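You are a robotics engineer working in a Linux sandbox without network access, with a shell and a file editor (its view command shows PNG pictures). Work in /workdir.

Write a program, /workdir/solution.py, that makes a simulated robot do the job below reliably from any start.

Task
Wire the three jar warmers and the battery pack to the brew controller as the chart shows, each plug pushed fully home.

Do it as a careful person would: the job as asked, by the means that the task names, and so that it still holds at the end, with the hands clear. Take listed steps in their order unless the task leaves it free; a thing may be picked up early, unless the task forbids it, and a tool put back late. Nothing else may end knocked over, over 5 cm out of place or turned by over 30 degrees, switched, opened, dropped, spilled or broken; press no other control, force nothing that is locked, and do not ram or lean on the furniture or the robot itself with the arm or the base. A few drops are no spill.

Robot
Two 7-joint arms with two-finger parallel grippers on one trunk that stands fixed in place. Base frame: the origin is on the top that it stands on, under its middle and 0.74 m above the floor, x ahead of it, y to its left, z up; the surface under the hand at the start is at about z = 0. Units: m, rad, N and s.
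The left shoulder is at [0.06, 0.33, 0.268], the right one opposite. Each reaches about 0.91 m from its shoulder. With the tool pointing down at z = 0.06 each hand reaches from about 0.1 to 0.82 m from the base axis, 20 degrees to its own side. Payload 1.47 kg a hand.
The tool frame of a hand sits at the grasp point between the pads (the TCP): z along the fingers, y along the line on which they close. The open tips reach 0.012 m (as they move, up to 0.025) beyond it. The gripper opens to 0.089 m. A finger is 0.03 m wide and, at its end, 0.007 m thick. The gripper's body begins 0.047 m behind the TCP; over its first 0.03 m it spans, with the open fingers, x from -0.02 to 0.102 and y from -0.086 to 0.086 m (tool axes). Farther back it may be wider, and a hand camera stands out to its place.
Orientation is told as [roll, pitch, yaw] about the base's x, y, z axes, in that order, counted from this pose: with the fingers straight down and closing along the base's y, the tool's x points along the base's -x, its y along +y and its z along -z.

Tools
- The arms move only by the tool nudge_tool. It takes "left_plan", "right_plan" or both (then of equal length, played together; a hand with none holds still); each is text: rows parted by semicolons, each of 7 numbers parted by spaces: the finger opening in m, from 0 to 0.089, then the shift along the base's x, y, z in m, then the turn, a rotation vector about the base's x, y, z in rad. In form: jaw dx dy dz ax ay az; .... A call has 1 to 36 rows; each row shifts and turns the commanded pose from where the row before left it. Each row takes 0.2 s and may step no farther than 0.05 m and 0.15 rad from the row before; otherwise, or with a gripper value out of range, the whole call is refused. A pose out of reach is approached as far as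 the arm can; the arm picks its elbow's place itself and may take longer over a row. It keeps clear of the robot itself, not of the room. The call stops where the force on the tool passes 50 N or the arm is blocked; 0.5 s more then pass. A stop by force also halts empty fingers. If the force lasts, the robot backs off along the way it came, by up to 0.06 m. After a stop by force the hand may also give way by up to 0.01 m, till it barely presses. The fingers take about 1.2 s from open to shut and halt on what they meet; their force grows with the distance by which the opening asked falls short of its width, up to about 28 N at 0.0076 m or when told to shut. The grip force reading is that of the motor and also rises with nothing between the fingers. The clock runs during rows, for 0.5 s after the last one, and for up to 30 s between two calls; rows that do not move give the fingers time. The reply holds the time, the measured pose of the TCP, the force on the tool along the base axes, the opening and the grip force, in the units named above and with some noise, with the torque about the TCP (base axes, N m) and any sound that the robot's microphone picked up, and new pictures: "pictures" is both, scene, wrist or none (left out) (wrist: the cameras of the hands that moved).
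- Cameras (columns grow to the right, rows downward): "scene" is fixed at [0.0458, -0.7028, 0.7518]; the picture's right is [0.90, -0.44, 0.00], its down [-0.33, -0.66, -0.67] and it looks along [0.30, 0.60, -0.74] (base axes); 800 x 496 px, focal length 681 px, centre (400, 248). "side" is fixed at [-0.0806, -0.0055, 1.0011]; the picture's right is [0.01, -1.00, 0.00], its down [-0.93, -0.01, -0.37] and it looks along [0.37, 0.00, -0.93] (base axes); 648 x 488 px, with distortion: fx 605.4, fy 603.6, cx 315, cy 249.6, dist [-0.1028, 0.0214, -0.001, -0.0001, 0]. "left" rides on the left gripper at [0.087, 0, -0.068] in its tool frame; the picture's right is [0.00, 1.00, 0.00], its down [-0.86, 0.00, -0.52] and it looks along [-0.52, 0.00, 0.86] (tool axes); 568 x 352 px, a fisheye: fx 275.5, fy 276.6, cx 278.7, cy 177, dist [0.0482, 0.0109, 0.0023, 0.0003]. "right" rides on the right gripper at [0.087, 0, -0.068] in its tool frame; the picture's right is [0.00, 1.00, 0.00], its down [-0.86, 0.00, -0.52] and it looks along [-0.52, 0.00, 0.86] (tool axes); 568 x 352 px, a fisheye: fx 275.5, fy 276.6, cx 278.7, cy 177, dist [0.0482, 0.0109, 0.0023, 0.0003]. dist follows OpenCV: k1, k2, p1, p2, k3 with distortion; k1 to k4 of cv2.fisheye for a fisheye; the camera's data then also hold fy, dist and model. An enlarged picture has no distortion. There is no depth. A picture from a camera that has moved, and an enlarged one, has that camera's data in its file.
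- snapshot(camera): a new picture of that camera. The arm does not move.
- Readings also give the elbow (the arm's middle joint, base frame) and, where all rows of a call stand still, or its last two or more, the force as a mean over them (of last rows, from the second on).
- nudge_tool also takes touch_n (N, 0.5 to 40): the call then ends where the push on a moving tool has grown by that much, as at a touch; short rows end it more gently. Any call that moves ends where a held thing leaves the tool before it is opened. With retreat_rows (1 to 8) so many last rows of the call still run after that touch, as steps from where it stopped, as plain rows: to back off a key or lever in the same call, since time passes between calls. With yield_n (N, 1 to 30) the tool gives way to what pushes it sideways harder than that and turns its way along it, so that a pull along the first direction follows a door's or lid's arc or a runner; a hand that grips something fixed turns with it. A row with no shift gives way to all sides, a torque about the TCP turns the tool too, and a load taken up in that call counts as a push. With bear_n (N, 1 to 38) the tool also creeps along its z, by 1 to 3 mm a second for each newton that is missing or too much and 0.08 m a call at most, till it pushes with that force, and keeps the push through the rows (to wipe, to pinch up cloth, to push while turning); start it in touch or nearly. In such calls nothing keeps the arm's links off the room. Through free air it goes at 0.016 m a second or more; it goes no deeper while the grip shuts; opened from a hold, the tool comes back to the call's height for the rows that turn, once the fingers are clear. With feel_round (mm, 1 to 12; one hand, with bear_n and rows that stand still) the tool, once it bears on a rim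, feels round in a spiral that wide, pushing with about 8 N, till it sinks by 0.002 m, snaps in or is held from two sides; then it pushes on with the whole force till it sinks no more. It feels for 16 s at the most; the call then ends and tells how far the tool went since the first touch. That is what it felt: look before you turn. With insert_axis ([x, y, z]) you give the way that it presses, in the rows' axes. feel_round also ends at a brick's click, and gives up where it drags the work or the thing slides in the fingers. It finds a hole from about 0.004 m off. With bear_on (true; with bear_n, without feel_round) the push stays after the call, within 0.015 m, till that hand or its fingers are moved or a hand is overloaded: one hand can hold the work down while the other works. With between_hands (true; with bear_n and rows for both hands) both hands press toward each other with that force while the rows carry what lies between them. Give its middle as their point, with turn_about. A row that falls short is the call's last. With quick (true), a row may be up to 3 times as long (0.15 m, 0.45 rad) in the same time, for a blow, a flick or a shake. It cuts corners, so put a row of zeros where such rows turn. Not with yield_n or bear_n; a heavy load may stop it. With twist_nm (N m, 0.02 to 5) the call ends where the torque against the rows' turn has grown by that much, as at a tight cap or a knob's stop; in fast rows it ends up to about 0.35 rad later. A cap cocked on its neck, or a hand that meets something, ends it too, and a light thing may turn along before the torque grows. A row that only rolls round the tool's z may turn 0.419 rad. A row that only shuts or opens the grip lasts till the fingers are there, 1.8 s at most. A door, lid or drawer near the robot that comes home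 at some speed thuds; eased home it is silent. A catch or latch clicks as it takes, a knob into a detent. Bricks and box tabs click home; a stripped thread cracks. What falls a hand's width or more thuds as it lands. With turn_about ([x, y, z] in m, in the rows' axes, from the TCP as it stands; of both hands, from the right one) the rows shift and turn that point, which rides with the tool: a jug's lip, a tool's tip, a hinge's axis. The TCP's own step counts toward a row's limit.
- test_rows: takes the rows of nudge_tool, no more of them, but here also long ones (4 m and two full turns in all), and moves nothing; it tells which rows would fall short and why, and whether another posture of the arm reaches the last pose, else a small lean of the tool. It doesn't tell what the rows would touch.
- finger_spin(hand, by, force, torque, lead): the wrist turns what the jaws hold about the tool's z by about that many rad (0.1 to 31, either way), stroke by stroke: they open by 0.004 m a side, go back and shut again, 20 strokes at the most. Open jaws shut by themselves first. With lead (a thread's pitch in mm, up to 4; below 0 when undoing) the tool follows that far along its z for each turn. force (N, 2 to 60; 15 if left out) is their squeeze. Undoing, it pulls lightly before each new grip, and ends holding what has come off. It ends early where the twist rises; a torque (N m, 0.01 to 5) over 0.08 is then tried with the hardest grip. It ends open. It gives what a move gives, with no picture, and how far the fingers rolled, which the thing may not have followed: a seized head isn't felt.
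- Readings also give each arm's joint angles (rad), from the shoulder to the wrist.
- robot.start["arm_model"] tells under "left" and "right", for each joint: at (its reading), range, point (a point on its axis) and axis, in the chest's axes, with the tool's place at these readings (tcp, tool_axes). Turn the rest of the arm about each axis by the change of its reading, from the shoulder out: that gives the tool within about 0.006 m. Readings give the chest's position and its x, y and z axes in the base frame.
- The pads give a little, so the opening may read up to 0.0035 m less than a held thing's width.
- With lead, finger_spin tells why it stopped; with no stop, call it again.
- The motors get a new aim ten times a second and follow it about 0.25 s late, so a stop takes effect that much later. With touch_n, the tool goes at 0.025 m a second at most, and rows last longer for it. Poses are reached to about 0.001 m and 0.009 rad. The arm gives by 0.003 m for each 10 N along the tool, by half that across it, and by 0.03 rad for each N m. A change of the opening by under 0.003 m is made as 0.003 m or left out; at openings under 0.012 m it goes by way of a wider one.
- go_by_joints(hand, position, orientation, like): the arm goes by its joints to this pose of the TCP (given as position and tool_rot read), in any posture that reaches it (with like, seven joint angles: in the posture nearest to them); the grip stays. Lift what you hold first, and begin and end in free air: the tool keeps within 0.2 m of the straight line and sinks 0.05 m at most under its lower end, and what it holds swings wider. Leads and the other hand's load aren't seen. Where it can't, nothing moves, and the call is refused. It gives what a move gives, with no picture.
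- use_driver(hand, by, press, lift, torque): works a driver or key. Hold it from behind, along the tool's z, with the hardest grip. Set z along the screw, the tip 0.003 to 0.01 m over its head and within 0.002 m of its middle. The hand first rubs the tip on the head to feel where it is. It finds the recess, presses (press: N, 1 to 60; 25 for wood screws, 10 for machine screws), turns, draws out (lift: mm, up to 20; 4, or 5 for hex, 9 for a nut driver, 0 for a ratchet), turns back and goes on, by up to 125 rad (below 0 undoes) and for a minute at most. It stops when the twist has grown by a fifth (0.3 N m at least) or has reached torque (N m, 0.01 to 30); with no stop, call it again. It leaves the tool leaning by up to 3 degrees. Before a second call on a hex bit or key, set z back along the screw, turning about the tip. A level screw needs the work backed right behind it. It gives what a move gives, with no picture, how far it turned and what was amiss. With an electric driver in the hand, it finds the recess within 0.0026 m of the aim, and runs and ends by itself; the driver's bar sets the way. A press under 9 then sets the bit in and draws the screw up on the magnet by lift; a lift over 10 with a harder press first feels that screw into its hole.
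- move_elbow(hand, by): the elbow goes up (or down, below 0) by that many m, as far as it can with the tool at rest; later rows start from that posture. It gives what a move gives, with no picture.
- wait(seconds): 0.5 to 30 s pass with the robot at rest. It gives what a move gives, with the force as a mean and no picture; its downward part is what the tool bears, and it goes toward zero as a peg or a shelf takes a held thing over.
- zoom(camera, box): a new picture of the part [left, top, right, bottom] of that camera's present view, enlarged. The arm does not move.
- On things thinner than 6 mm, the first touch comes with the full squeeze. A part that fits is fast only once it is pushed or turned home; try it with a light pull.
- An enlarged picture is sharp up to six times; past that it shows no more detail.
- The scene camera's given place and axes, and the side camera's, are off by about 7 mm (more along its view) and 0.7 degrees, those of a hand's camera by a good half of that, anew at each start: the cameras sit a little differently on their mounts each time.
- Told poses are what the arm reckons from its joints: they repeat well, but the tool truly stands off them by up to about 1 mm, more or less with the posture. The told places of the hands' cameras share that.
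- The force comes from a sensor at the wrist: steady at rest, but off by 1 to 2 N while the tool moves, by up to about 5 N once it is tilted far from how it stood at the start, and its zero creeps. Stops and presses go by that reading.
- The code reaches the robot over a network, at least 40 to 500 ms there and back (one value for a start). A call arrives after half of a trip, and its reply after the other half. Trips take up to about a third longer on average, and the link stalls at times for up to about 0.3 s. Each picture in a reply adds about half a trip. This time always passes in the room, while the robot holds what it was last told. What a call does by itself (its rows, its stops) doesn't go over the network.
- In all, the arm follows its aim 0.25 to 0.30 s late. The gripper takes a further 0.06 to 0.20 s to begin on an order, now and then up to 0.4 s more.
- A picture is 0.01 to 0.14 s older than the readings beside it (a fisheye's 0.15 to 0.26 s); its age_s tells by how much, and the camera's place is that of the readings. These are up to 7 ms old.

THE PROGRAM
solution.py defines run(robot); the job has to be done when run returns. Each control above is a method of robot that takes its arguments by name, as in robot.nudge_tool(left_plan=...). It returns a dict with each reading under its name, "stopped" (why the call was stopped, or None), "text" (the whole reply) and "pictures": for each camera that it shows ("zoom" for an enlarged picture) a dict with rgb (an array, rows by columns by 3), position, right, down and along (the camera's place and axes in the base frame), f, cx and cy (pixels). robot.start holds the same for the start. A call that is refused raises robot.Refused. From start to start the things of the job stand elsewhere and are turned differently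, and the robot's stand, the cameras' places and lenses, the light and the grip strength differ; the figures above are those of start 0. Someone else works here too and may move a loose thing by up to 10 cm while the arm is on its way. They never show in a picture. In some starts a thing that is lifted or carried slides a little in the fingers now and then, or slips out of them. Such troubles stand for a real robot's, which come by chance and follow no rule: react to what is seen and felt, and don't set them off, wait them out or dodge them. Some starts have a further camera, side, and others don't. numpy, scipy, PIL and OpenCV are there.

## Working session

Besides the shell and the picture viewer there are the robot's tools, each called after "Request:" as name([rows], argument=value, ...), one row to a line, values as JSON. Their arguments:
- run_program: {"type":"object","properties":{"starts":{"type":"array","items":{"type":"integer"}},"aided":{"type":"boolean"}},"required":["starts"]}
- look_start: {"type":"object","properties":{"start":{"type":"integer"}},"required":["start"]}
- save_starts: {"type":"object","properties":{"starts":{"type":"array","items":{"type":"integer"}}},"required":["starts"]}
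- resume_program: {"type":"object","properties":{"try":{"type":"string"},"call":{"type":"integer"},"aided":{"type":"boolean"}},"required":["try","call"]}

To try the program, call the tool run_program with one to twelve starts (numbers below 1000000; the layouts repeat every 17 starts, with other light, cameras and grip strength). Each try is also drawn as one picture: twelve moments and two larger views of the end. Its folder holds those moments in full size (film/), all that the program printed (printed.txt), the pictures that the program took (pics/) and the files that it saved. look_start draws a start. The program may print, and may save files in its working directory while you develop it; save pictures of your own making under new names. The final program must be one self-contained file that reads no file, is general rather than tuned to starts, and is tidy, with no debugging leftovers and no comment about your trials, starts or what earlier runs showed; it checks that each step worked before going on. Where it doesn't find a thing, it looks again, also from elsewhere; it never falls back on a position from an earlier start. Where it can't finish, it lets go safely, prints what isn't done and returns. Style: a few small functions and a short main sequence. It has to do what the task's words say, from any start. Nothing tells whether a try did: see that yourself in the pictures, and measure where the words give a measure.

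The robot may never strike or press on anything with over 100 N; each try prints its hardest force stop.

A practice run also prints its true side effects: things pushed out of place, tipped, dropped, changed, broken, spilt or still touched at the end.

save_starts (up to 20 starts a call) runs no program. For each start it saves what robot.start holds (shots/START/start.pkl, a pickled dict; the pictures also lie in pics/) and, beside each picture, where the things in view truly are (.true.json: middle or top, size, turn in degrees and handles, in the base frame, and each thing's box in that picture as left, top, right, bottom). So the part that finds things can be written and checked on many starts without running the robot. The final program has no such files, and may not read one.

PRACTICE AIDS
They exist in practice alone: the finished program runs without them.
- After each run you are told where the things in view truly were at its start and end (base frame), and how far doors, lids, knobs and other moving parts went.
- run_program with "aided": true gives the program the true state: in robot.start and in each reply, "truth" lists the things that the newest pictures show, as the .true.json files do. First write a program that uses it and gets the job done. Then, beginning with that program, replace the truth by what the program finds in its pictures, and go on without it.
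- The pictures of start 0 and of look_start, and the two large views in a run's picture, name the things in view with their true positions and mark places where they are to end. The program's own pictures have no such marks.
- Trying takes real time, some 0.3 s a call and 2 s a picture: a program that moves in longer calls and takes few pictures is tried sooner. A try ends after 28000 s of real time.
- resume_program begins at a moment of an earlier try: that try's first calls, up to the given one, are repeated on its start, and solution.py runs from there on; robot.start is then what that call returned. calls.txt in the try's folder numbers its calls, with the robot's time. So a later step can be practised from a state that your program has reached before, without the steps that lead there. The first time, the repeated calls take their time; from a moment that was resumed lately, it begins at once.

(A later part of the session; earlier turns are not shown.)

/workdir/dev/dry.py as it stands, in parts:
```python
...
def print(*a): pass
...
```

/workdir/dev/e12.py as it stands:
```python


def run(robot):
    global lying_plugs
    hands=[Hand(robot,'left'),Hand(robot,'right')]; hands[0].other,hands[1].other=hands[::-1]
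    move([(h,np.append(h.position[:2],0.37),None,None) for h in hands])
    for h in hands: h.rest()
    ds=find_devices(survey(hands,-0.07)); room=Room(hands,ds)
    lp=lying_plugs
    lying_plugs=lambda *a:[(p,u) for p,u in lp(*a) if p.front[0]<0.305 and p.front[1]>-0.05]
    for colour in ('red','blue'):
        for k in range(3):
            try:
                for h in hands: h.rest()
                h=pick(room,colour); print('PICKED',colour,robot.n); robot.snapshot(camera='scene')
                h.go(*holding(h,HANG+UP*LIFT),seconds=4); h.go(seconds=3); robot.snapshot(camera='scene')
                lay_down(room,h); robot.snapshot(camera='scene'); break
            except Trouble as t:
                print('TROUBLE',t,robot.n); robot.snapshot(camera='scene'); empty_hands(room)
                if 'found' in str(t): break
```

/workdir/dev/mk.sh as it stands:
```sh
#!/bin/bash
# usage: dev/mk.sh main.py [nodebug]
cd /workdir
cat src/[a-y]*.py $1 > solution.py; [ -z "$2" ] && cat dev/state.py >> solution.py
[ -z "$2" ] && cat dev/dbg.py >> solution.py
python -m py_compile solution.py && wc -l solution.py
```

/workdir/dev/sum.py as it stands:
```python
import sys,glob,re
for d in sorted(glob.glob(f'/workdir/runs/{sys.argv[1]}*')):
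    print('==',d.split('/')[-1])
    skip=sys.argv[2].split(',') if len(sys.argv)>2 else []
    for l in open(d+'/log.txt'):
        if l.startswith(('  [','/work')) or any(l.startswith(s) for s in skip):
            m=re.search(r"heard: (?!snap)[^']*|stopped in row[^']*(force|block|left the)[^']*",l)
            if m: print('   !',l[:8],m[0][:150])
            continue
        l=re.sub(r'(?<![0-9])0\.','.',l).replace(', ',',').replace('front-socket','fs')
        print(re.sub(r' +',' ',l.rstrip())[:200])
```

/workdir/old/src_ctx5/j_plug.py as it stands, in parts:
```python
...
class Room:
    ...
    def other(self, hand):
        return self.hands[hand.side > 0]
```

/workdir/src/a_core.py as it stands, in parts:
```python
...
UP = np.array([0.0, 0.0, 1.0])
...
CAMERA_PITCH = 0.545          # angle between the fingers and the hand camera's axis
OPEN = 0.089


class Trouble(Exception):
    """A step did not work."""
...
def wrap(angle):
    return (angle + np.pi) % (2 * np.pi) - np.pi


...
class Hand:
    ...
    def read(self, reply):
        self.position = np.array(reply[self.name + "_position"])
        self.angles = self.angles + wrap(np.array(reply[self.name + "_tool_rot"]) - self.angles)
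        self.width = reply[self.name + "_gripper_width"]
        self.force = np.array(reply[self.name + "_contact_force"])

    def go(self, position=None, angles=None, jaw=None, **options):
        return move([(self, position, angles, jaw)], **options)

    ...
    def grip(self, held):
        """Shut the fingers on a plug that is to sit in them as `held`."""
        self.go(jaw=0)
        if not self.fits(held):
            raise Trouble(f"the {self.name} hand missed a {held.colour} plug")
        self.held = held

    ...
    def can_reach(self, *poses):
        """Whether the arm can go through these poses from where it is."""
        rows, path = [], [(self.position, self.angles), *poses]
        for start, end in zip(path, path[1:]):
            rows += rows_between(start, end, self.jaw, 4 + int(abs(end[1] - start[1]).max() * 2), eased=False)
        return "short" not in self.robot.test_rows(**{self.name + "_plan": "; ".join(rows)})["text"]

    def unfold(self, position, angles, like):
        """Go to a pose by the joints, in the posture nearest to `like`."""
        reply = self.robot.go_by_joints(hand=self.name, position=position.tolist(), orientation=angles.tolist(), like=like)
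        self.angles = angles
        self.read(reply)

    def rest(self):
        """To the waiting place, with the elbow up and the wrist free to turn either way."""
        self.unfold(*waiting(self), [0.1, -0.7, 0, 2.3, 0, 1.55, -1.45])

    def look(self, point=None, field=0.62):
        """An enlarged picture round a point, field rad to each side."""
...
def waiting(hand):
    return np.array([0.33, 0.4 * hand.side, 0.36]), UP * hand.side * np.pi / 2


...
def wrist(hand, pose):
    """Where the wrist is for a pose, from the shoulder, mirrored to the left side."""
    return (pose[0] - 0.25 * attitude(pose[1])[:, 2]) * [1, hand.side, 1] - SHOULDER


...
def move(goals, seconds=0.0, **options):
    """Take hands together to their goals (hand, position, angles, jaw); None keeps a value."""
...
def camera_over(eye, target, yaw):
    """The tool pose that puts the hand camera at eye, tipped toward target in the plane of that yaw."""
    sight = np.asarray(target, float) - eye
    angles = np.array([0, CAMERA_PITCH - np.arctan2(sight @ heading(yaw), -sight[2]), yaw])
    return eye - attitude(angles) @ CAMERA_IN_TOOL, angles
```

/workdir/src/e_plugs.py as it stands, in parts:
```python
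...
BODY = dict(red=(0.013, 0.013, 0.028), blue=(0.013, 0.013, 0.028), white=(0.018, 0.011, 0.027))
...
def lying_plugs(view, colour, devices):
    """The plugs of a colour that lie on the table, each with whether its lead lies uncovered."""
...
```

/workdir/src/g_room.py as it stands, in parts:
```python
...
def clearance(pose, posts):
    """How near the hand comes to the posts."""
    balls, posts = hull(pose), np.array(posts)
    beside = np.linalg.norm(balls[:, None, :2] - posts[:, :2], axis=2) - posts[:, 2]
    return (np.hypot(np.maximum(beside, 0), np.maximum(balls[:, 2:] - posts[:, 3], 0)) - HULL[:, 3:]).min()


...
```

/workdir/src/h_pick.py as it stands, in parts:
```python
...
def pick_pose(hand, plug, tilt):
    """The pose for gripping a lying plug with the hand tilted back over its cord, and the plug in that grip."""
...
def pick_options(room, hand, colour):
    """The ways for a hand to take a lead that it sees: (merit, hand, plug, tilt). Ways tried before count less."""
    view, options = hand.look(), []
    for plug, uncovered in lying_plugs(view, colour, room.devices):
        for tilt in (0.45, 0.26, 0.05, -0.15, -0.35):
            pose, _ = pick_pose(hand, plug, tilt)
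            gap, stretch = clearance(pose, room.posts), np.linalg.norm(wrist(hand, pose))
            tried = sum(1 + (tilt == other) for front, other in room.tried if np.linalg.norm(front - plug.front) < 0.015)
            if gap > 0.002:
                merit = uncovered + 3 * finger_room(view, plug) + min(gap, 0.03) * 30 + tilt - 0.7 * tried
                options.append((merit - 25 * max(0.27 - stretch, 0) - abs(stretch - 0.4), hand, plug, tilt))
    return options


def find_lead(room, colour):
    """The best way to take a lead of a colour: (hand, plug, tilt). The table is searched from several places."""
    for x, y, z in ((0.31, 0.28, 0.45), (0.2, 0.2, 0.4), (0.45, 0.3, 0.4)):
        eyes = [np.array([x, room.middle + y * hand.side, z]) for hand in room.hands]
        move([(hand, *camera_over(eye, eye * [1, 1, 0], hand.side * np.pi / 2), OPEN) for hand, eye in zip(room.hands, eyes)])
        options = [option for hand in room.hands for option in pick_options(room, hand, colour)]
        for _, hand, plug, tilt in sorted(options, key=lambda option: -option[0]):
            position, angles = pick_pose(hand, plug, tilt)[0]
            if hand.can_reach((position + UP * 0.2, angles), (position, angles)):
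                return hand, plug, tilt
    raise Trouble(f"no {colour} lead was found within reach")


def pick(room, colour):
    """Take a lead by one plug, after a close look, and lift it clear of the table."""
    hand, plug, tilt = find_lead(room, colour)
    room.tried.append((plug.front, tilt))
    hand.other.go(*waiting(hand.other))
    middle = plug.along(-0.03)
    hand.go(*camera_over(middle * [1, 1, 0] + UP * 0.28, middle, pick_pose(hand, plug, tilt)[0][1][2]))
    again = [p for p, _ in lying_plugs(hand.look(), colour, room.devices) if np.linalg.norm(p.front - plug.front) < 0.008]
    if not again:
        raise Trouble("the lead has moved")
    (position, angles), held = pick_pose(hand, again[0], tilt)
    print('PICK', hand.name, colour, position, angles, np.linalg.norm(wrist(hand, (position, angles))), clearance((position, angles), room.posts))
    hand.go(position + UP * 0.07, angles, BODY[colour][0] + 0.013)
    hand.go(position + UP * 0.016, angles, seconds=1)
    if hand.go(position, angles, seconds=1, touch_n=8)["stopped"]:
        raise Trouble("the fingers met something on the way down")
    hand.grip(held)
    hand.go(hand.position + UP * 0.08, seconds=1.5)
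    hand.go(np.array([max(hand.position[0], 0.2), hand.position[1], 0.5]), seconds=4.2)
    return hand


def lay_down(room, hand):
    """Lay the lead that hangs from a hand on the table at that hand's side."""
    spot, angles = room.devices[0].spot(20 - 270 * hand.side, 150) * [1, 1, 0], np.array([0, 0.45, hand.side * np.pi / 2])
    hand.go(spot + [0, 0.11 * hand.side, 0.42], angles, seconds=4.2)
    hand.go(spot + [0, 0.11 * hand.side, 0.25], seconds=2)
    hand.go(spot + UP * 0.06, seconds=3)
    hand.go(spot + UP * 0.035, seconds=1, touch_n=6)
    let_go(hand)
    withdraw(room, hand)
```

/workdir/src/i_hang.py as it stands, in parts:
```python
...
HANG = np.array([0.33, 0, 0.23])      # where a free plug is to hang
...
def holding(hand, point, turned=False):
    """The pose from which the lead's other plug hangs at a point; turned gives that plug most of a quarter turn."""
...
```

Request:
run_program(starts=[38,26,31,20,22,23,24,33,18,28,36,27], aided=true)

```text
start 38: the program ran to its end; ended at 160 s after 77 calls; force stops 0; side effects: none; picture: runs/019_start38/film.png
truly, at the start (base frame, m): red lead middle [0.116, 0.128, 0.003]; red plug middle [0.079, 0.036, 0.007], turned 171.0 degrees; red plug middle [0.119, 0.029, 0.007], turned 170.0 degrees; red lead middle [0.351, -0.366, 0.003]; red plug middle [0.331, -0.269, 0.007], turned -180.0 degrees; red plug middle [0.371, -0.269, 0.007], turned -180.0 degrees; red lead middle [0.338, 0.266, 0.003]; red plug middle [0.318, 0.169, 0.007], turned -180.0 degrees; red plug middle [0.358, 0.169, 0.007], turned 180.0 degrees; blue lead middle [0.45, -0.393, 0.003]; blue plug middle [0.411, -0.299, 0.007], turned -169.0 degrees; blue plug middle [0.451, -0.291, 0.007],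 turned -169.0 degrees; blue lead middle [0.229, 0.245, 0.003]; blue plug middle [0.197, 0.148, 0.007], turned 173.0 degrees; blue plug middle [0.237, 0.143, 0.007], turned 173.0 degrees; blue lead middle [0.404, 0.271, 0.003]
truly, at the end (base frame, m): red lead middle [0.358, 0.347, 0.005]; red plug middle [0.239, 0.4, 0.007], turned 83.0 degrees; red plug middle [0.333, 0.216, 0.008], turned 157.0 degrees; red lead middle [0.351, -0.366, 0.003]; red plug middle [0.331, -0.269, 0.007], turned -180.0 degrees; red plug middle [0.371, -0.269, 0.007], turned -180.0 degrees; red lead middle [0.339, 0.266, 0.003]; red plug middle [0.318, 0.169, 0.007], turned -180.0 degrees; red plug middle [0.358, 0.169, 0.007], turned 180.0 degrees; blue lead middle [0.45, -0.393, 0.003]; blue plug middle [0.411, -0.299, 0.007], turned -169.0 degrees; blue plug middle [0.451, -0.291, 0.007], turned -169.0 degrees; blue lead middle [0.351, 0.323, 0.008]; blue plug middle [0.249, 0.291, 0.007], turned 131.0 degrees; blue plug middle [0.33, 0.207, 0.02], turned 161.0 degrees; blue lead middle [0.404, 0.271, 0.003]

start 26: the program ran to its end; ended at 131 s after 75 calls; force stops 0; side effects: none; picture: runs/019_start26/film.png
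truly, at the start (base frame, m): red lead middle [0.104, 0.169, 0.003]; red plug middle [0.052, 0.084, 0.007], turned 161.0 degrees; red plug middle [0.09, 0.07, 0.007], turned 161.0 degrees; red lead middle [0.35, -0.366, 0.003]; red plug middle [0.331, -0.269, 0.007], turned -180.0 degrees; red plug middle [0.371, -0.269, 0.007], turned 180.0 degrees; red lead middle [0.343, 0.262, 0.003]; red plug middle [0.317, 0.166, 0.007], turned 177.0 degrees; red plug middle [0.356, 0.164, 0.007], turned 176.0 degrees; blue lead middle [0.423, -0.367, 0.003]; blue plug middle [0.403, -0.267, 0.007], turned -180.0 degrees; blue plug middle [0.443, -0.267, 0.007], turned 180.0 degrees; blue lead middle [0.193, 0.247, 0.003]; blue plug middle [0.21, 0.147, 0.007], turned -159.0 degrees; blue plug middle [0.247, 0.161, 0.007], turned -160.0 degrees; blue lead middle [0.429, 0.263, 0.003]
truly, at the end (base frame, m): red lead middle [0.104, 0.169, 0.003]; red plug middle [0.052, 0.084, 0.007], turned 161.0 degrees; red plug middle [0.09, 0.07, 0.007], turned 161.0 degrees; red lead middle [0.35, -0.366, 0.003]; red plug middle [0.331, -0.269, 0.007], turned -180.0 degrees; red plug middle [0.371, -0.269, 0.007], turned 180.0 degrees; red lead middle [0.343, 0.262, 0.003]; red plug middle [0.317, 0.166, 0.007], turned 177.0 degrees; red plug middle [0.356, 0.164, 0.007], turned 176.0 degrees; blue lead middle [0.423, -0.367, 0.003]; blue plug middle [0.403, -0.267, 0.007], turned -180.0 degrees; blue plug middle [0.443, -0.267, 0.007], turned 180.0 degrees; blue lead middle [0.348, 0.33, 0.004]; blue plug middle [0.227, 0.343, 0.007], turned 101.0 degrees; blue plug middle [0.33, 0.206, 0.007], turned 165.0 degrees; blue lead middle [0.429, 0.263, 0.003]

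start 31: the program ran to its end; ended at 238 s after 115 calls; force stops 0; side effects: none; picture: runs/019_start31/film.png
truly, at the start (base frame, m): red lead middle [0.054, 0.172, 0.003]; red plug middle [0.093, 0.081, 0.007], turned -145.0 degrees; red plug middle [0.126, 0.104, 0.007], turned -145.0 degrees; red lead middle [0.351, -0.466, 0.003]; red plug middle [0.331, -0.369, 0.007], turned -180.0 degrees; red plug middle [0.371, -0.369, 0.007], turned -180.0 degrees; red lead middle [0.345, 0.159, 0.003]; red plug middle [0.32, 0.063, 0.007], turned 177.0 degrees; red plug middle [0.359, 0.061, 0.007], turned 177.0 degrees; blue lead middle [0.479, -0.484, 0.003]; blue plug middle [0.437, -0.391, 0.007], turned -167.0 degrees; blue plug middle [0.476, -0.382, 0.007], turned -167.0 degrees; blue lead middle [0.225, 0.182, 0.003]; blue plug middle [0.242, 0.082, 0.007], turned -159.0 degrees; blue plug middle [0.28, 0.096, 0.007], turned -159.0 degrees; blue lead middle [0.398, 0.226, 0.003]
truly, at the end (base frame, m): red lead middle [0.267, 0.212, 0.003]; red plug middle [0.345, 0.123, 0.007], turned -133.0 degrees; red plug middle [0.368, 0.255, 0.007], turned -89.0 degrees; red lead middle [0.351, -0.466, 0.003]; red plug middle [0.331, -0.369, 0.007], turned -180.0 degrees; red plug middle [0.371, -0.369, 0.007], turned -180.0 degrees; red lead middle [0.345, 0.159, 0.003]; red plug middle [0.32, 0.063, 0.007], turned 178.0 degrees; red plug middle [0.36, 0.061, 0.007], turned 176.0 degrees; blue lead middle [0.479, -0.484, 0.003]; blue plug middle [0.437, -0.391, 0.007], turned -167.0 degrees; blue plug middle [0.476, -0.382, 0.007], turned -167.0 degrees; blue lead middle [0.349, 0.238, 0.011]; blue plug middle [0.227, 0.255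, 0.008], turned 104.0 degrees; blue plug middle [0.331, 0.112, 0.017], turned 159.0 degrees; blue lead middle [0.404, 0.226, 0.003]

start 20: the program ran to its end; ended at 226 s after 106 calls; force stops 0; side effects: none; picture: runs/019_start20/film.png
truly, at the start (base frame, m): red lead middle [0.08, 0.17, 0.003]; red plug middle [0.098, 0.072, 0.007], turned -158.0 degrees; red plug middle [0.135, 0.087, 0.007], turned -158.0 degrees; red lead middle [0.351, -0.366, 0.003]; red plug middle [0.331, -0.269, 0.007], turned -180.0 degrees; red plug middle [0.371, -0.269, 0.007], turned -180.0 degrees; red lead middle [0.34, 0.276, 0.003]; red plug middle [0.318, 0.179, 0.007], turned 179.0 degrees; red plug middle [0.358, 0.179, 0.007], turned 179.0 degrees; blue lead middle [0.49, -0.386, 0.003]; blue plug middle [0.423, -0.309, 0.007], turned -151.0 degrees; blue plug middle [0.458, -0.289, 0.007], turned -151.0 degrees; blue lead middle [0.25, 0.298, 0.003]; blue plug middle [0.242, 0.197, 0.007], turned -173.0 degrees; blue plug middle [0.282, 0.202, 0.007], turned -173.0 degrees; blue lead middle [0.409, 0.266, 0.003]
truly, at the end (base frame, m): red lead middle [0.08, 0.17, 0.003]; red plug middle [0.098, 0.072, 0.007], turned -158.0 degrees; red plug middle [0.135, 0.087, 0.007], turned -158.0 degrees; red lead middle [0.351, -0.366, 0.003]; red plug middle [0.331, -0.269, 0.007], turned -180.0 degrees; red plug middle [0.371, -0.269, 0.007], turned -180.0 degrees; red lead middle [0.34, 0.276, 0.003]; red plug middle [0.317, 0.18, 0.007], turned 180.0 degrees; red plug middle [0.358, 0.179, 0.007], turned 179.0 degrees; blue lead middle [0.49, -0.386, 0.003]; blue plug middle [0.423, -0.309, 0.007], turned -151.0 degrees; blue plug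 middle [0.458, -0.289, 0.007], turned -151.0 degrees; blue lead middle [0.359, 0.322, 0.005]; blue plug middle [0.256, 0.295, 0.007], turned 129.0 degrees; blue plug middle [0.333, 0.207, 0.007], turned 162.0 degrees; blue lead middle [0.409, 0.266, 0.003]

start 22: the program ran to its end; ended at 156 s after 77 calls; force stops 0; side effects: none; picture: runs/019_start22/film.png
truly, at the start (base frame, m): red lead middle [0.202, 0.25, 0.003]; red plug middle [0.137, 0.173, 0.007], turned 150.0 degrees; red plug middle [0.172, 0.156, 0.007], turned 153.0 degrees; red lead middle [0.404, -0.379, 0.003]; red plug middle [0.381, -0.281, 0.007], turned -176.0 degrees; red plug middle [0.418, -0.281, 0.007], turned -176.0 degrees; red lead middle [0.388, 0.261, 0.003]; red plug middle [0.367, 0.164, 0.007], turned 180.0 degrees; red plug middle [0.407, 0.164, 0.007], turned 180.0 degrees; blue lead middle [0.463, -0.376, 0.003]; blue plug middle [0.459, -0.277, 0.007], turned 172.0 degrees; blue plug middle [0.498, -0.278, 0.007], turned 170.0 degrees; blue lead middle [0.285, 0.253, 0.003]; blue plug middle [0.273, 0.153, 0.007], turned -176.0 degrees; blue plug middle [0.312, 0.155, 0.007], turned -173.0 degrees; blue lead middle [0.459, 0.266, 0.003]
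truly, at the end (base frame, m): red lead middle [0.423, 0.307, 0.005]; red plug middle [0.317, 0.3, 0.007], turned 118.0 degrees; red plug middle [0.383, 0.199, 0.009], turned 158.0 degrees; red lead middle [0.404, -0.379, 0.003]; red plug middle [0.381, -0.281, 0.007], turned -176.0 degrees; red plug middle [0.418, -0.281, 0.007], turned -176.0 degrees; red lead middle [0.388, 0.261, 0.003]; red plug middle [0.366, 0.164, 0.007], turned -180.0 degrees; red plug middle [0.407, 0.164, 0.007], turned 179.0 degrees; blue lead middle [0.463, -0.376, 0.003]; blue plug middle [0.459, -0.277, 0.007], turned 172.0 degrees; blue plug middle [0.498, -0.278, 0.007], turned 170.0 degrees; blue lead middle [0.369, 0.333, 0.008]; blue plug middle [0.411, 0.218, 0.011], turned -146.0 degrees; blue plug middle [0.485, 0.354, 0.008], turned -100.0 degrees; blue lead middle [0.459, 0.266, 0.003]

start 23: the program ran to its end; ended at 154 s after 77 calls; force stops 0; side effects: none; picture: runs/019_start23/film.png
truly, at the start (base frame, m): red lead middle [0.201, 0.271, 0.003]; red plug middle [0.177, 0.174, 0.007], turned 178.0 degrees; red plug middle [0.217, 0.173, 0.007], turned 178.0 degrees; red lead middle [0.4, -0.316, 0.003]; red plug middle [0.381, -0.219, 0.007], turned -180.0 degrees; red plug middle [0.421, -0.219, 0.007], turned 180.0 degrees; red lead middle [0.389, 0.316, 0.003]; red plug middle [0.368, 0.219, 0.007], turned -180.0 degrees; red plug middle [0.408, 0.219, 0.007], turned 180.0 degrees; blue lead middle [0.479, -0.344, 0.003]; blue plug middle [0.478, -0.242, 0.007], turned 169.0 degrees; blue plug middle [0.518, -0.249, 0.007], turned 169.0 degrees; blue lead middle [0.291, 0.343, 0.003]; blue plug middle [0.281, 0.242, 0.007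], turned -175.0 degrees; blue plug middle [0.321, 0.246, 0.007], turned -175.0 degrees; blue lead middle [0.459, 0.316, 0.003]
truly, at the end (base frame, m): red lead middle [0.43, 0.358, 0.005]; red plug middle [0.328, 0.358, 0.007], turned 119.0 degrees; red plug middle [0.379, 0.252, 0.008], turned 153.0 degrees; red lead middle [0.4, -0.316, 0.003]; red plug middle [0.381, -0.219, 0.007], turned -180.0 degrees; red plug middle [0.421, -0.219, 0.007], turned 180.0 degrees; red lead middle [0.388, 0.315, 0.003]; red plug middle [0.363, 0.217, 0.007], turned 178.0 degrees; red plug middle [0.408, 0.219, 0.007], turned 180.0 degrees; blue lead middle [0.479, -0.344, 0.003]; blue plug middle [0.478, -0.242, 0.007], turned 169.0 degrees; blue plug middle [0.518, -0.249, 0.007], turned 169.0 degrees; blue lead middle [0.357, 0.372, 0.01]; blue plug middle [0.39, 0.25, 0.021], turned -163.0 degrees; blue plug middle [0.474, 0.407, 0.009], turned -91.0 degrees; blue lead middle [0.459, 0.316, 0.003]

start 24: the program ran to its end; ended at 167 s after 77 calls; force stops 0; side effects: none; picture: runs/019_start24/film.png
truly, at the start (base frame, m): red lead middle [0.167, 0.127, 0.004]; red plug middle [0.099, 0.056, 0.007], turned 146.0 degrees; red plug middle [0.132, 0.033, 0.007], turned 146.0 degrees; red lead middle [0.351, -0.366, 0.003]; red plug middle [0.331, -0.269, 0.007], turned -180.0 degrees; red plug middle [0.371, -0.269, 0.007], turned -180.0 degrees; red lead middle [0.337, 0.255, 0.003]; red plug middle [0.318, 0.157, 0.007], turned -179.0 degrees; red plug middle [0.358, 0.158, 0.007], turned -179.0 degrees; blue lead middle [0.451, -0.389, 0.003]; blue plug middle [0.427, -0.29, 0.007], turned -178.0 degrees; blue plug middle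 [0.467, -0.288, 0.007], turned -178.0 degrees; blue lead middle [0.201, 0.244, 0.003]; blue plug middle [0.178, 0.146, 0.007], turned 178.0 degrees; blue plug middle [0.218, 0.144, 0.007], turned 178.0 degrees; blue lead middle [0.409, 0.266, 0.003]
truly, at the end (base frame, m): red lead middle [0.27, 0.302, 0.004]; red plug middle [0.329, 0.382, 0.007], turned -31.0 degrees; red plug middle [0.336, 0.227, 0.007], turned -151.0 degrees; red lead middle [0.351, -0.366, 0.003]; red plug middle [0.331, -0.269, 0.007], turned -180.0 degrees; red plug middle [0.371, -0.269, 0.007], turned -180.0 degrees; red lead middle [0.337, 0.255, 0.003]; red plug middle [0.318, 0.157, 0.007], turned -179.0 degrees; red plug middle [0.358, 0.158, 0.007], turned -179.0 degrees; blue lead middle [0.451, -0.389, 0.003]; blue plug middle [0.427, -0.29, 0.007], turned -178.0 degrees; blue plug middle [0.467, -0.288, 0.007], turned -178.0 degrees; blue lead middle [0.348, 0.326, 0.013]; blue plug middle [0.227, 0.332, 0.007], turned 104.0 degrees; blue plug middle [0.321, 0.209, 0.016], turned 153.0 degrees; blue lead middle [0.409, 0.266, 0.003]

start 33: the program ran to its end; ended at 154 s after 77 calls; force stops 0; side effects: none; picture: runs/019_start33/film.png
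truly, at the start (base frame, m): red lead middle [0.183, 0.256, 0.003]; red plug middle [0.155, 0.16, 0.007], turned 176.0 degrees; red plug middle [0.195, 0.157, 0.007], turned 176.0 degrees; red lead middle [0.4, -0.366, 0.003]; red plug middle [0.381, -0.269, 0.007], turned -180.0 degrees; red plug middle [0.421, -0.269, 0.007], turned 180.0 degrees; red lead middle [0.389, 0.266, 0.003]; red plug middle [0.368, 0.169, 0.007], turned -180.0 degrees; red plug middle [0.408, 0.169, 0.007], turned 180.0 degrees; blue lead middle [0.473, -0.367, 0.003]; blue plug middle [0.453, -0.267, 0.007], turned -180.0 degrees; blue plug middle [0.493, -0.267, 0.007], turned 180.0 degrees; blue lead middle [0.275, 0.321, 0.003]; blue plug middle [0.245, 0.224, 0.007], turned 174.0 degrees; blue plug middle [0.285, 0.22, 0.007], turned 174.0 degrees; blue lead middle [0.459, 0.299, 0.003]
truly, at the end (base frame, m): red lead middle [0.425, 0.309, 0.008]; red plug middle [0.317, 0.309, 0.007], turned 114.0 degrees; red plug middle [0.385, 0.199, 0.007], turned 157.0 degrees; red lead middle [0.4, -0.366, 0.003]; red plug middle [0.381, -0.269, 0.007], turned -180.0 degrees; red plug middle [0.421, -0.269, 0.007], turned 180.0 degrees; red lead middle [0.389, 0.266, 0.003]; red plug middle [0.368, 0.169, 0.007], turned -179.0 degrees; red plug middle [0.408, 0.169, 0.007], turned 180.0 degrees; blue lead middle [0.473, -0.367, 0.003]; blue plug middle [0.453, -0.267, 0.007], turned -180.0 degrees; blue plug middle [0.493, -0.267, 0.007], turned 180.0 degrees; blue lead middle [0.377, 0.337, 0.008]; blue plug middle [0.251, 0.335, 0.007], turned 107.0 degrees; blue plug middle [0.391, 0.208, 0.02], turned 174.0 degrees; blue lead middle [0.459, 0.299, 0.003]

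start 18: the program ran to its end; ended at 191 s after 100 calls; force stops 0; side effects: none; picture: runs/019_start18/film.png
truly, at the start (base frame, m): red lead middle [0.239, 0.213, 0.003]; red plug middle [0.183, 0.136, 0.007], turned 162.0 degrees; red plug middle [0.218, 0.113, 0.007], turned 156.0 degrees; red lead middle [0.42, -0.379, 0.004]; red plug middle [0.428, -0.278, 0.007], turned 165.0 degrees; red plug middle [0.468, -0.293, 0.007], turned 166.0 degrees; red lead middle [0.439, 0.266, 0.003]; red plug middle [0.418, 0.169, 0.007], turned -180.0 degrees; red plug middle [0.458, 0.169, 0.007], turned 180.0 degrees; blue lead middle [0.536, -0.393, 0.003]; blue plug middle [0.511, -0.297, 0.007], turned 179.0 degrees; blue plug middle [0.552, -0.29, 0.007], turned -179.0 degrees; blue lead middle [0.275, 0.259, 0.004]; blue plug middle [0.259, 0.158, 0.007], turned -177.0 degrees; blue plug middle [0.3, 0.161, 0.007], turned -178.0 degrees; blue lead middle [0.502, 0.328, 0.003]
truly, at the end (base frame, m): red lead middle [0.46, 0.323, 0.006]; red plug middle [0.344, 0.332, 0.007], turned 104.0 degrees; red plug middle [0.431, 0.207, 0.007], turned 159.0 degrees; red lead middle [0.42, -0.379, 0.004]; red plug middle [0.428, -0.278, 0.007], turned 165.0 degrees; red plug middle [0.468, -0.293, 0.007], turned 166.0 degrees; red lead middle [0.438, 0.266, 0.003]; red plug middle [0.418, 0.169, 0.007], turned -179.0 degrees; red plug middle [0.458, 0.169, 0.007], turned 180.0 degrees; blue lead middle [0.536, -0.393, 0.003]; blue plug middle [0.511, -0.297, 0.007], turned 179.0 degrees; blue plug middle [0.552, -0.29, 0.007], turned -179.0 degrees; blue lead middle [0.377, 0.32, 0.009]; blue plug middle [0.438, 0.207, 0.02], turned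 -151.0 degrees; blue plug middle [0.481, 0.385, 0.009], turned -78.0 degrees; blue lead middle [0.507, 0.328, 0.003]

start 28: the program ran to its end; ended at 130 s after 71 calls; force stops 0; side effects: none; picture: runs/019_start28/film.png
truly, at the start (base frame, m): red lead middle [0.305, 0.248, 0.014]; red plug middle [0.261, 0.16, 0.007], turned -119.0 degrees; red plug middle [0.291, 0.153, 0.007], turned 84.0 degrees; red lead middle [0.447, -0.401, 0.003]; red plug middle [0.431, -0.302, 0.007], turned 179.0 degrees; red plug middle [0.47, -0.305, 0.007], turned 176.0 degrees; red lead middle [0.439, 0.216, 0.003]; red plug middle [0.418, 0.119, 0.007], turned -180.0 degrees; red plug middle [0.458, 0.119, 0.007], turned 180.0 degrees; blue lead middle [0.522, -0.439, 0.003]; blue plug middle [0.519, -0.337, 0.007], turned 172.0 degrees; blue plug middle [0.554, -0.343, 0.007], turned 173.0 degrees; blue lead middle [0.367, 0.216, 0.003]; blue plug middle [0.347, 0.117, 0.007], turned 180.0 degrees; blue plug middle [0.387, 0.117, 0.007], turned -180.0 degrees; blue lead middle [0.509, 0.216, 0.003]
truly, at the end (base frame, m): red lead middle [0.415, 0.31, 0.004]; red plug middle [0.437, 0.167, 0.007], turned 177.0 degrees; red plug middle [0.508, 0.418, 0.007], turned -52.0 degrees; red lead middle [0.447, -0.401, 0.003]; red plug middle [0.431, -0.302, 0.007], turned 179.0 degrees; red plug middle [0.47, -0.305, 0.007], turned 176.0 degrees; red lead middle [0.439, 0.216, 0.003]; red plug middle [0.418, 0.119, 0.007], turned -180.0 degrees; red plug middle [0.458, 0.119, 0.007], turned 180.0 degrees; blue lead middle [0.522, -0.439, 0.003]; blue plug middle [0.519, -0.337, 0.007], turned 172.0 degrees; blue plug middle [0.554, -0.343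, 0.007], turned 173.0 degrees; blue lead middle [0.367, 0.216, 0.003]; blue plug middle [0.347, 0.117, 0.007], turned 180.0 degrees; blue plug middle [0.387, 0.117, 0.007], turned -180.0 degrees; blue lead middle [0.509, 0.216, 0.003]

start 36: the program ran to its end; ended at 172 s after 77 calls; force stops 0; side effects: none; picture: runs/019_start36/film.png
truly, at the start (base frame, m): red lead middle [0.125, 0.127, 0.003]; red plug middle [0.161, 0.034, 0.007], turned -147.0 degrees; red plug middle [0.194, 0.056, 0.007], turned -147.0 degrees; red lead middle [0.446, -0.432, 0.003]; red plug middle [0.43, -0.334, 0.007], turned 177.0 degrees; red plug middle [0.47, -0.335, 0.007], turned 177.0 degrees; red lead middle [0.439, 0.273, 0.003]; red plug middle [0.416, 0.176, 0.007], turned 179.0 degrees; red plug middle [0.456, 0.175, 0.007], turned 178.0 degrees; blue lead middle [0.552, -0.442, 0.003]; blue plug middle [0.528, -0.343, 0.007], turned -178.0 degrees; blue plug middle [0.568, -0.342, 0.007], turned -178.0 degrees; blue lead middle [0.236, 0.175, 0.003]; blue plug middle [0.263, 0.078, 0.007], turned -153.0 degrees; blue plug middle [0.298, 0.096, 0.007], turned -153.0 degrees; blue lead middle [0.509, 0.243, 0.003]
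truly, at the end (base frame, m): red lead middle [0.44, 0.28, 0.006]; red plug middle [0.322, 0.276, 0.007], turned 109.0 degrees; red plug middle [0.433, 0.159, 0.007], turned 167.0 degrees; red lead middle [0.446, -0.432, 0.003]; red plug middle [0.43, -0.334, 0.007], turned 177.0 degrees; red plug middle [0.47, -0.335, 0.007], turned 177.0 degrees; red lead middle [0.439, 0.273, 0.003]; red plug middle [0.409, 0.176, 0.007], turned 174.0 degrees; red plug middle [0.458, 0.175, 0.007], turned 179.0 degrees; blue lead middle [0.552, -0.442, 0.003]; blue plug middle [0.528, -0.343, 0.007], turned -178.0 degrees; blue plug middle [0.568, -0.342, 0.007], turned -178.0 degrees; blue lead middle [0.454, 0.289, 0.008]; blue plug middle [0.332, 0.323, 0.007], turned 93.0 degrees; blue plug middle [0.43, 0.162, 0.02], turned 158.0 degrees; blue lead middle [0.509, 0.243, 0.003]

start 27: the program ran to its end; ended at 154 s after 77 calls; force stops 0; side effects: none; picture: runs/019_start27/film.png
truly, at the start (base frame, m): red lead middle [0.168, 0.178, 0.003]; red plug middle [0.151, 0.08, 0.007], turned -178.0 degrees; red plug middle [0.191, 0.081, 0.007], turned -178.0 degrees; red lead middle [0.401, -0.366, 0.003]; red plug middle [0.381, -0.269, 0.007], turned -180.0 degrees; red plug middle [0.421, -0.269, 0.007], turned -180.0 degrees; red lead middle [0.388, 0.266, 0.003]; red plug middle [0.368, 0.169, 0.007], turned -180.0 degrees; red plug middle [0.408, 0.169, 0.007], turned 180.0 degrees; blue lead middle [0.477, -0.388, 0.003]; blue plug middle [0.461, -0.288, 0.007], turned 178.0 degrees; blue plug middle [0.5, -0.289, 0.007], turned 178.0 degrees; blue lead middle [0.256, 0.254, 0.003]; blue plug middle [0.208, 0.164, 0.007], turned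 163.0 degrees; blue plug middle [0.246, 0.153, 0.007], turned 163.0 degrees; blue lead middle [0.459, 0.266, 0.003]
truly, at the end (base frame, m): red lead middle [0.408, 0.319, 0.005]; red plug middle [0.302, 0.296, 0.007], turned 121.0 degrees; red plug middle [0.382, 0.207, 0.007], turned 158.0 degrees; red lead middle [0.401, -0.366, 0.003]; red plug middle [0.381, -0.269, 0.007], turned -180.0 degrees; red plug middle [0.421, -0.269, 0.007], turned -180.0 degrees; red lead middle [0.389, 0.266, 0.003]; red plug middle [0.368, 0.169, 0.007], turned -180.0 degrees; red plug middle [0.408, 0.169, 0.007], turned 180.0 degrees; blue lead middle [0.477, -0.388, 0.003]; blue plug middle [0.461, -0.288, 0.007], turned 178.0 degrees; blue plug middle [0.5, -0.289, 0.007], turned 178.0 degrees; blue lead middle [0.404, 0.324, 0.008]; blue plug middle [0.289, 0.32, 0.007], turned 115.0 degrees; blue plug middle [0.38, 0.205, 0.02], turned 158.0 degrees; blue lead middle [0.459, 0.266, 0.003]
```

```bash
cd /workdir; python dev/sum.py 019 "PICKED" | cut -c1-170; grep -h "short" runs/019*/log.txt | grep -v TROUBLE | sed -E "s/ f\[.*q\[/ q[/" | cut -c1-330 | head -30
```

```text
== 019_start18
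PICK left red [.2174 .1116 .0285] [ .0006 -.1494 1.1694] .29044150271012675 .06900178814677864
PICK left blue [.2998 .164 .0272] [.0001 .0507 1.5922] .2845885688172635 .1115465917743507
   !   [61] t stopped in row 5 (left hand): the force on the tool changed by as much as was asked; the commanded pose now lies on the row
TROUBLE the fingers met something on the way down 61
PICK left blue [.2681 .1614 .0285] [ .0009 -.1493 1.579 ] .2931278005113567 .13046990753197968
   !   [95] t stopped in row 5 (left hand): the force on the tool changed by as much as was asked; the commanded pose now lies on the row
== 019_start20
TROUBLE the left hand fell short of its goal (None) 29
TROUBLE the left hand fell short of its goal (None) 48
TROUBLE the left hand fell short of its goal (None) 67
PICK left blue [.2834 .2028 .0285] [-.0003 -.1494 1.6817] .2806380938424591 .03362402625342567
== 019_start22
PICK left red [.172 .1536 .0301] [-. -.3494 1.0955] .2628196975238004 .03003858513623209
   !   [44] t stopped in row 5 (left hand): the force on the tool changed by as much as was asked; the commanded pose now lies on the row
PICK left blue [.2743 .1562 .0272] [.0004 .0507 1.6283] .2677320175033847 .0895605753552203
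   !   [72] t stopped in row 5 (left hand): the force on the tool changed by as much as was asked; the commanded pose now lies on the row
== 019_start23
PICK left red [.2177 .1696 .0301] [-.0002 -.3494 1.5404] .29076120507771036 .11375460511488282
   !   [44] t stopped in row 5 (left hand): the force on the tool changed by as much as was asked; the commanded pose now lies on the row
PICK left blue [.2813 .2416 .0301] [-.0003 -.3494 1.6696] .28785920394068604 .07684502651848756
   !   [72] t stopped in row 5 (left hand): the force on the tool changed by as much as was asked; the commanded pose now lies on the row
== 019_start24
PICK left red [.1357 .0397 .0305] [-. .4499 .9861] .2416638257466954 .016485768668993258
PICK left blue [.2164 .1462 .0284] [ .0007 -.1492 1.543 ] .2703275000131984 .07841953139871766
   !   [72] t stopped in row 5 (left hand): the force on the tool changed by as much as was asked; the commanded pose now lies on the row
== 019_start26
TROUBLE no red lead was found within reach 36
PICK left blue [.2462 .1619 .0285] [-.0001 -.1494 1.9365] .2845937482363718 .03560913562106237
== 019_start27
PICK left red [.189 .0866 .0272] [.0002 .0501 1.5697] .2646536071345522 .07249181196649168
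PICK left blue [.2455 .155 .0285] [ .0025 -.1492 1.2831] .27443384037298524 .10293460537536696
   !   [72] t stopped in row 5 (left hand): the force on the tool changed by as much as was asked; the commanded pose now lies on the row
== 019_start28
PICK left red [.2629 .1645 .0305] [-.0028 .4509 1.1462] .2560778421780447 .1231695549275105
TROUBLE no blue lead was found within reach 60
== 019_start31
TROUBLE the left hand fell short of its goal (None) 29
TROUBLE the left hand fell short of its goal (None) 48
PICK left red [.093 .0813 .0272] [-.0004 .0506 2.1887] .2400251049154024 .002395933218024518
PICK left blue [.2782 .0989 .0272] [-.0002 .0508 1.9339] .3062875807154873 .02863164693024765
   !   [110]  stopped in row 5 (left hand): the force on the tool changed by as much as was asked; the commanded pose now lies on the row
== 019_start33
PICK left red [.1957 .1544 .0301] [ .0001 -.3493 1.489 ] .29093991025940813 .08269430720900355
   !   [44] t stopped in row 5 (left hand): the force on the tool changed by as much as was asked; the commanded pose now lies on the row
PICK left blue [.2865 .2271 .0305] [-.0002 .4508 1.4747] .23734226120792104 .1070150629487388
   !   [72] t stopped in row 5 (left hand): the force on the tool changed by as much as was asked; the commanded pose now lies on the row
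== 019_start36
PICK left red [.193 .0581 .0272] [.0024 .0507 2.1578] .29022423067875547 .05548687384741206
PICK left blue [.2942 .0997 .0295] [.0025 .2609 2.0502] .2681879462276355 .09810627105457599
   !   [72] t stopped in row 5 (left hand): the force on the tool changed by as much as was asked; the commanded pose now lies on the row
== 019_start38
PICK left red [.1177 .0337 .0305] [-.0004 .4506 1.4148] .20326381154271211 .010970652540450966
PICK left blue [.2357 .1444 .0284] [ . -.149 1.4526] .28086440564142423 .06060354241685137
   !   [72] t stopped in row 5 (left hand): the force on the tool changed by as much as was asked; the commanded pose now lies on the row
  [29] t=62.5 nudge_tool L p[0.1628, 0.1706, 0.2178] r[-0.005, 0.546, 1.855] q[0.14, -1.95, 0.17, 3.13, 0.67, 1.69, -1.02]  ["left hand out of reach, approached as far as the arm can: row 9 (row 9: the arm would meet the robot's body; short by 0.025 m and 0.035 rad)"]
  [48] t=98.8 nudge_tool L p[0.1638, 0.1707, 0.2183] r[-0.007, 0.548, 1.85] q[0.14, -1.94, 0.17, 3.13, 0.67, 1.69, -1.03]  ["left hand out of reach, approached as far as the arm can: row 9 (row 9: the arm would meet the robot's body; short by 0.025 m and 0.035 rad)"]
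  [67] t=135.6 nudge_tool L p[0.1381, 0.161, 0.221] r[-0.004, 0.539, 1.852] q[0.61, -2.02, 0.12, 3.16, 0.45, 1.56, -0.61]  ['left hand out of reach, approached as far as the arm can: row 9 (row 9: joint 2, 4 at its end (1 is at the shoulder); short by 0.008 m and 0.017 rad)']
  [27] test_rows: left hand would fall short: row 7, 8 (row 7: the arm would meet the robot's body; short by 0.04 m and 0.0 rad; another posture of the arm reaches the last pose)
  [28] test_rows: left hand would fall short: row 6, 7, 8 (row 6: joint 2, 4 at its end (1 is at the shoulder); short by 0.011 m and 0.0 rad; another posture of the arm reaches the last pose)
  [32] test_rows: left hand would fall short: row 7, 8 (row 7: the arm would meet the robot's body; short by 0.016 m and 0.0 rad; another posture of the arm reaches the last pose)
  [33] test_rows: left hand would fall short: row 6, 7, 8 (row 6: joint 2, 4 at its end (1 is at the shoulder); short by 0.011 m and 0.0 rad; another posture of the arm reaches the last pose)
  [55] t=84.7 nudge_tool L p[0.2317, 0.2182, 0.1852] r[-0.006, 0.545, 1.885] q[-0.07, -1.53, 0.05, 3.16, 0.58, 1.38, -1.39]  ["left hand out of reach, approached as far as the arm can: row 8 (row 8: the arm would meet the robot's body; short by 0.008 m and 0.017 rad)"]
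  [29] t=58.9 nudge_tool L p[0.1496, 0.1542, 0.2218] r[0.007, 0.548, 2.033] q[0.6, -2.02, 0.26, 3.16, 0.52, 1.51, -0.46]  ['left hand out of reach, approached as far as the arm can: row 8 (row 8: joint 2, 4 at its end (1 is at the shoulder); short by 0.018 m and 0.035 rad)']
  [48] t=91.6 nudge_tool L p[0.1504, 0.1537, 0.221] r[0.004, 0.546, 2.042] q[0.59, -2.02, 0.28, 3.16, 0.55, 1.52, -0.47]  ['left hand out of reach, approached as far as the arm can: row 8 (row 8: joint 2, 4 at its end (1 is at the shoulder); short by 0.018 m and 0.035 rad)']
```

```bash
cd /workdir && python - <<'E'
p='/workdir/src/h_pick.py'; s=open(p).read()
a=s.index('def find_lead'); b=s.index('def lay_down')
s=s[:a]+'''def find_lead(room, colour):
    """The best way to take a lead of a colour: (hand, plug, tilt). The table is searched from several places."""
    for x, y, z in ((0.31, 0.28, 0.45), (0.2, 0.2, 0.4), (0.45, 0.3, 0.4)):
        eyes = [np.array([x, room.middle + y * hand.side, z]) for hand in room.hands]
        move([(hand, *camera_over(eye, eye * [1, 1, 0], hand.side * np.pi / 2), OPEN) for hand, eye in zip(room.hands, eyes)])
        options = [option for hand in room.hands for option in pick_options(room, hand, colour)]
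        if options:
            return max(options, key=lambda option: option[0])[1:]
    raise Trouble(f"no {colour} lead was found within reach")


def pick(room, colour):
    """Take a lead by one plug, after a close look, and lift it clear of the table."""
    hand, plug, tilt = find_lead(room, colour)
    room.tried.append((plug.front, tilt))
    hand.other.go(*waiting(hand.other))
    position, angles = pick_pose(hand, plug, tilt)[0]
    above = position + UP * 0.15, np.array([0, max(tilt, 0), angles[2]])
    cramped = not hand.can_reach(above, (position + UP * 0.07, angles), (position, angles))
    if cramped:
        hand.unfold(above[0] + UP * 0.05, above[1], WRIST_OVER)
    hand.go(*above)
    again = [p for p, _ in lying_plugs(hand.look(plug.front), colour, room.devices)
             if np.linalg.norm(p.front - plug.front) < 0.008]
    if not again:
        raise Trouble("the lead has moved")
    (position, angles), held = pick_pose(hand, again[0], tilt)
    print('PICK', hand.name, colour, position, angles, np.linalg.norm(wrist(hand, (position, angles))).round(3), clearance((position, angles), room.posts).round(3), cramped, (again[0].front-plug.front)*1000)
    angles = hand.angles + wrap(angles - hand.angles)
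    hand.go(position + UP * 0.07, angles, BODY[colour][0] + 0.013)
    hand.go(position + UP * 0.016, angles, seconds=1)
    if hand.go(position, angles, seconds=1, touch_n=8)["stopped"]:
        raise Trouble("the fingers met something on the way down")
    hand.grip(held)
    hand.go(position + UP * 0.08, seconds=1.5)
    hand.go([max(position[0], 0.24), position[1], 0.5 - 0.08 * cramped], seconds=4.2)
    if cramped:
        hand.unfold(*holding(hand, HANG + [0, 0.15 * hand.side, 0]), ELBOW_UP)
    return hand


'''+s[b:]
s=s.replace("0.11 * hand.side","0.08 * hand.side")
s=s.replace("            if gap > 0.002:\n","            if gap > 0.002 and stretch < 0.64:\n")
open(p,'w').write(s)
p='/workdir/src/a_core.py'; s=open(p).read()
s=s.replace("OPEN = 0.089\n","OPEN = 0.089\nELBOW_UP = [0.1, -0.7, 0, 2.3, 0, 1.55, -1.45]        # the usual posture, with the wrist free to turn either way\nWRIST_OVER = [0.3, 0.1, 0.6, 2.75, -2.7, -0.2, 1.6]   # the posture for reaching down close to the shoulder\n")
s=s.replace('''        """To the waiting place, with the elbow up and the wrist free to turn either way."""
        self.unfold(*waiting(self), [0.1, -0.7, 0, 2.3, 0, 1.55, -1.45])''','''        self.unfold(*waiting(self), ELBOW_UP)''')
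open(p,'w').write(s)
E
sed -i "s/for colour in ('red','blue'):/for colour in ('red',):/" dev/e12.py; dev/mk.sh dev/e12.py
```

```text
1244 solution.py
```

Request:
run_program(starts=[26,31,20], aided=true)

```text
start 26: the program crashed; ended at 69 s after 38 calls; force stops 0; side effects: red lead0 b is still touched; picture: runs/020_start26/film.png
truly, at the start (base frame, m): red lead middle [0.104, 0.169, 0.003]; red plug middle [0.052, 0.084, 0.007], turned 161.0 degrees; red plug middle [0.09, 0.07, 0.007], turned 161.0 degrees; red lead middle [0.35, -0.366, 0.003]; red plug middle [0.331, -0.269, 0.007], turned -180.0 degrees; red plug middle [0.371, -0.269, 0.007], turned 180.0 degrees; red lead middle [0.343, 0.262, 0.003]; red plug middle [0.317, 0.166, 0.007], turned 177.0 degrees; red plug middle [0.356, 0.164, 0.007], turned 176.0 degrees; blue lead middle [0.423, -0.367, 0.003]; blue plug middle [0.403, -0.267, 0.007], turned -180.0 degrees; blue plug middle [0.443, -0.267, 0.007], turned 180.0 degrees; blue lead middle [0.193, 0.247, 0.003]; blue plug middle [0.21, 0.147, 0.007], turned -159.0 degrees; blue plug middle [0.247, 0.161, 0.007], turned -160.0 degrees; blue lead middle [0.429, 0.263, 0.003]
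truly, at the end (base frame, m): red lead middle [0.271, 0.135, 0.265]; red plug middle [0.265, 0.152, 0.094], turned -9.0 degrees; red plug middle [0.236, 0.071, 0.395], turned 161.0 degrees; red lead middle [0.35, -0.366, 0.003]; red plug middle [0.331, -0.269, 0.007], turned -180.0 degrees; red plug middle [0.371, -0.269, 0.007], turned 180.0 degrees; red lead middle [0.343, 0.262, 0.003]; red plug middle [0.317, 0.166, 0.007], turned 177.0 degrees; red plug middle [0.356, 0.164, 0.007], turned 176.0 degrees; blue lead middle [0.423, -0.367, 0.003]; blue plug middle [0.403, -0.267, 0.007], turned -180.0 degrees; blue plug middle [0.443, -0.267, 0.007], turned 180.0 degrees; blue lead middle [0.195, 0.247, 0.003]; blue plug middle [0.219, 0.15, 0.007], turned -156.0 degrees; blue plug middle [0.247, 0.161, 0.007], turned -160.0 degrees; blue lead middle [0.429, 0.263, 0.003]
Traceback (most recent call last):
  File "solution.py", line 1242, in run
    try: return _run(_Log(robot))
                ~~~~^^^^^^^^^^^^^
  File "solution.py", line 1173, in run
    h=pick(room,colour); print('PICKED',colour,robot.n); robot.snapshot(camera='scene')
  File "solution.py", line 868, in pick
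    hand.unfold(*holding(hand, HANG + [0, 0.15 * hand.side, 0]), ELBOW_UP)
    ~~~~~~~~~~~^^^^^^^^^^^^^^^^^^^^^^^^^^^^^^^^^^^^^^^^^^^^^^^^^^^^^^^^^^^
  File "solution.py", line 142, in unfold
    reply = self.robot.go_by_joints(hand=self.name, position=position.tolist(), orientation=angles.tolist(), like=like)
  File "solution.py", line 1224, in call
    rep=fn(**kw)
Refused: it found no way there; nothing moved

start 31: the program ran to its end; ended at 107 s after 49 calls; force stops 0; side effects: none; picture: runs/020_start31/film.png
truly, at the start (base frame, m): red lead middle [0.054, 0.172, 0.003]; red plug middle [0.093, 0.081, 0.007], turned -145.0 degrees; red plug middle [0.126, 0.104, 0.007], turned -145.0 degrees; red lead middle [0.351, -0.466, 0.003]; red plug middle [0.331, -0.369, 0.007], turned -180.0 degrees; red plug middle [0.371, -0.369, 0.007], turned -180.0 degrees; red lead middle [0.345, 0.159, 0.003]; red plug middle [0.32, 0.063, 0.007], turned 177.0 degrees; red plug middle [0.359, 0.061, 0.007], turned 177.0 degrees; blue lead middle [0.479, -0.484, 0.003]; blue plug middle [0.437, -0.391, 0.007], turned -167.0 degrees; blue plug middle [0.476, -0.382, 0.007], turned -167.0 degrees; blue lead middle [0.225, 0.182, 0.003]; blue plug middle [0.242, 0.082, 0.007], turned -159.0 degrees; blue plug middle [0.28, 0.096, 0.007], turned -159.0 degrees; blue lead middle [0.398, 0.226, 0.003]
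truly, at the end (base frame, m): red lead middle [0.366, 0.217, 0.009]; red plug middle [0.25, 0.227, 0.007], turned -168.0 degrees; red plug middle [0.333, 0.106, 0.007], turned 158.0 degrees; red lead middle [0.351, -0.466, 0.003]; red plug middle [0.331, -0.369, 0.007], turned -180.0 degrees; red plug middle [0.371, -0.369, 0.007], turned -180.0 degrees; red lead middle [0.344, 0.159, 0.003]; red plug middle [0.319, 0.063, 0.007], turned 178.0 degrees; red plug middle [0.359, 0.061, 0.007], turned 177.0 degrees; blue lead middle [0.479, -0.484, 0.003]; blue plug middle [0.437, -0.391, 0.007], turned -167.0 degrees; blue plug middle [0.476, -0.382, 0.007], turned -167.0 degrees; blue lead middle [0.225, 0.182, 0.003]; blue plug middle [0.242, 0.082, 0.007], turned -159.0 degrees; blue plug middle [0.28, 0.096, 0.007], turned -159.0 degrees; blue lead middle [0.398, 0.226, 0.003]

start 20: the program ran to its end; ended at 118 s after 49 calls; force stops 0; side effects: none; picture: runs/020_start20/film.png
truly, at the start (base frame, m): red lead middle [0.08, 0.17, 0.003]; red plug middle [0.098, 0.072, 0.007], turned -158.0 degrees; red plug middle [0.135, 0.087, 0.007], turned -158.0 degrees; red lead middle [0.351, -0.366, 0.003]; red plug middle [0.331, -0.269, 0.007], turned -180.0 degrees; red plug middle [0.371, -0.269, 0.007], turned -180.0 degrees; red lead middle [0.34, 0.276, 0.003]; red plug middle [0.318, 0.179, 0.007], turned 179.0 degrees; red plug middle [0.358, 0.179, 0.007], turned 179.0 degrees; blue lead middle [0.49, -0.386, 0.003]; blue plug middle [0.423, -0.309, 0.007], turned -151.0 degrees; blue plug middle [0.458, -0.289, 0.007], turned -151.0 degrees; blue lead middle [0.25, 0.298, 0.003]; blue plug middle [0.242, 0.197, 0.007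], turned -173.0 degrees; blue plug middle [0.282, 0.202, 0.007], turned -173.0 degrees; blue lead middle [0.409, 0.266, 0.003]
truly, at the end (base frame, m): red lead middle [0.401, 0.312, 0.004]; red plug middle [0.307, 0.383, 0.007], turned 75.0 degrees; red plug middle [0.332, 0.206, 0.007], turned 152.0 degrees; red lead middle [0.351, -0.366, 0.003]; red plug middle [0.331, -0.269, 0.007], turned -180.0 degrees; red plug middle [0.371, -0.269, 0.007], turned -180.0 degrees; red lead middle [0.339, 0.276, 0.003]; red plug middle [0.313, 0.179, 0.007], turned 179.0 degrees; red plug middle [0.358, 0.179, 0.007], turned 178.0 degrees; blue lead middle [0.49, -0.386, 0.003]; blue plug middle [0.423, -0.309, 0.007], turned -151.0 degrees; blue plug middle [0.458, -0.289, 0.007], turned -151.0 degrees; blue lead middle [0.25, 0.298, 0.003]; blue plug middle [0.242, 0.197, 0.007], turned -173.0 degrees; blue plug middle [0.282, 0.202, 0.007], turned -173.0 degrees; blue lead middle [0.409, 0.266, 0.003]
```

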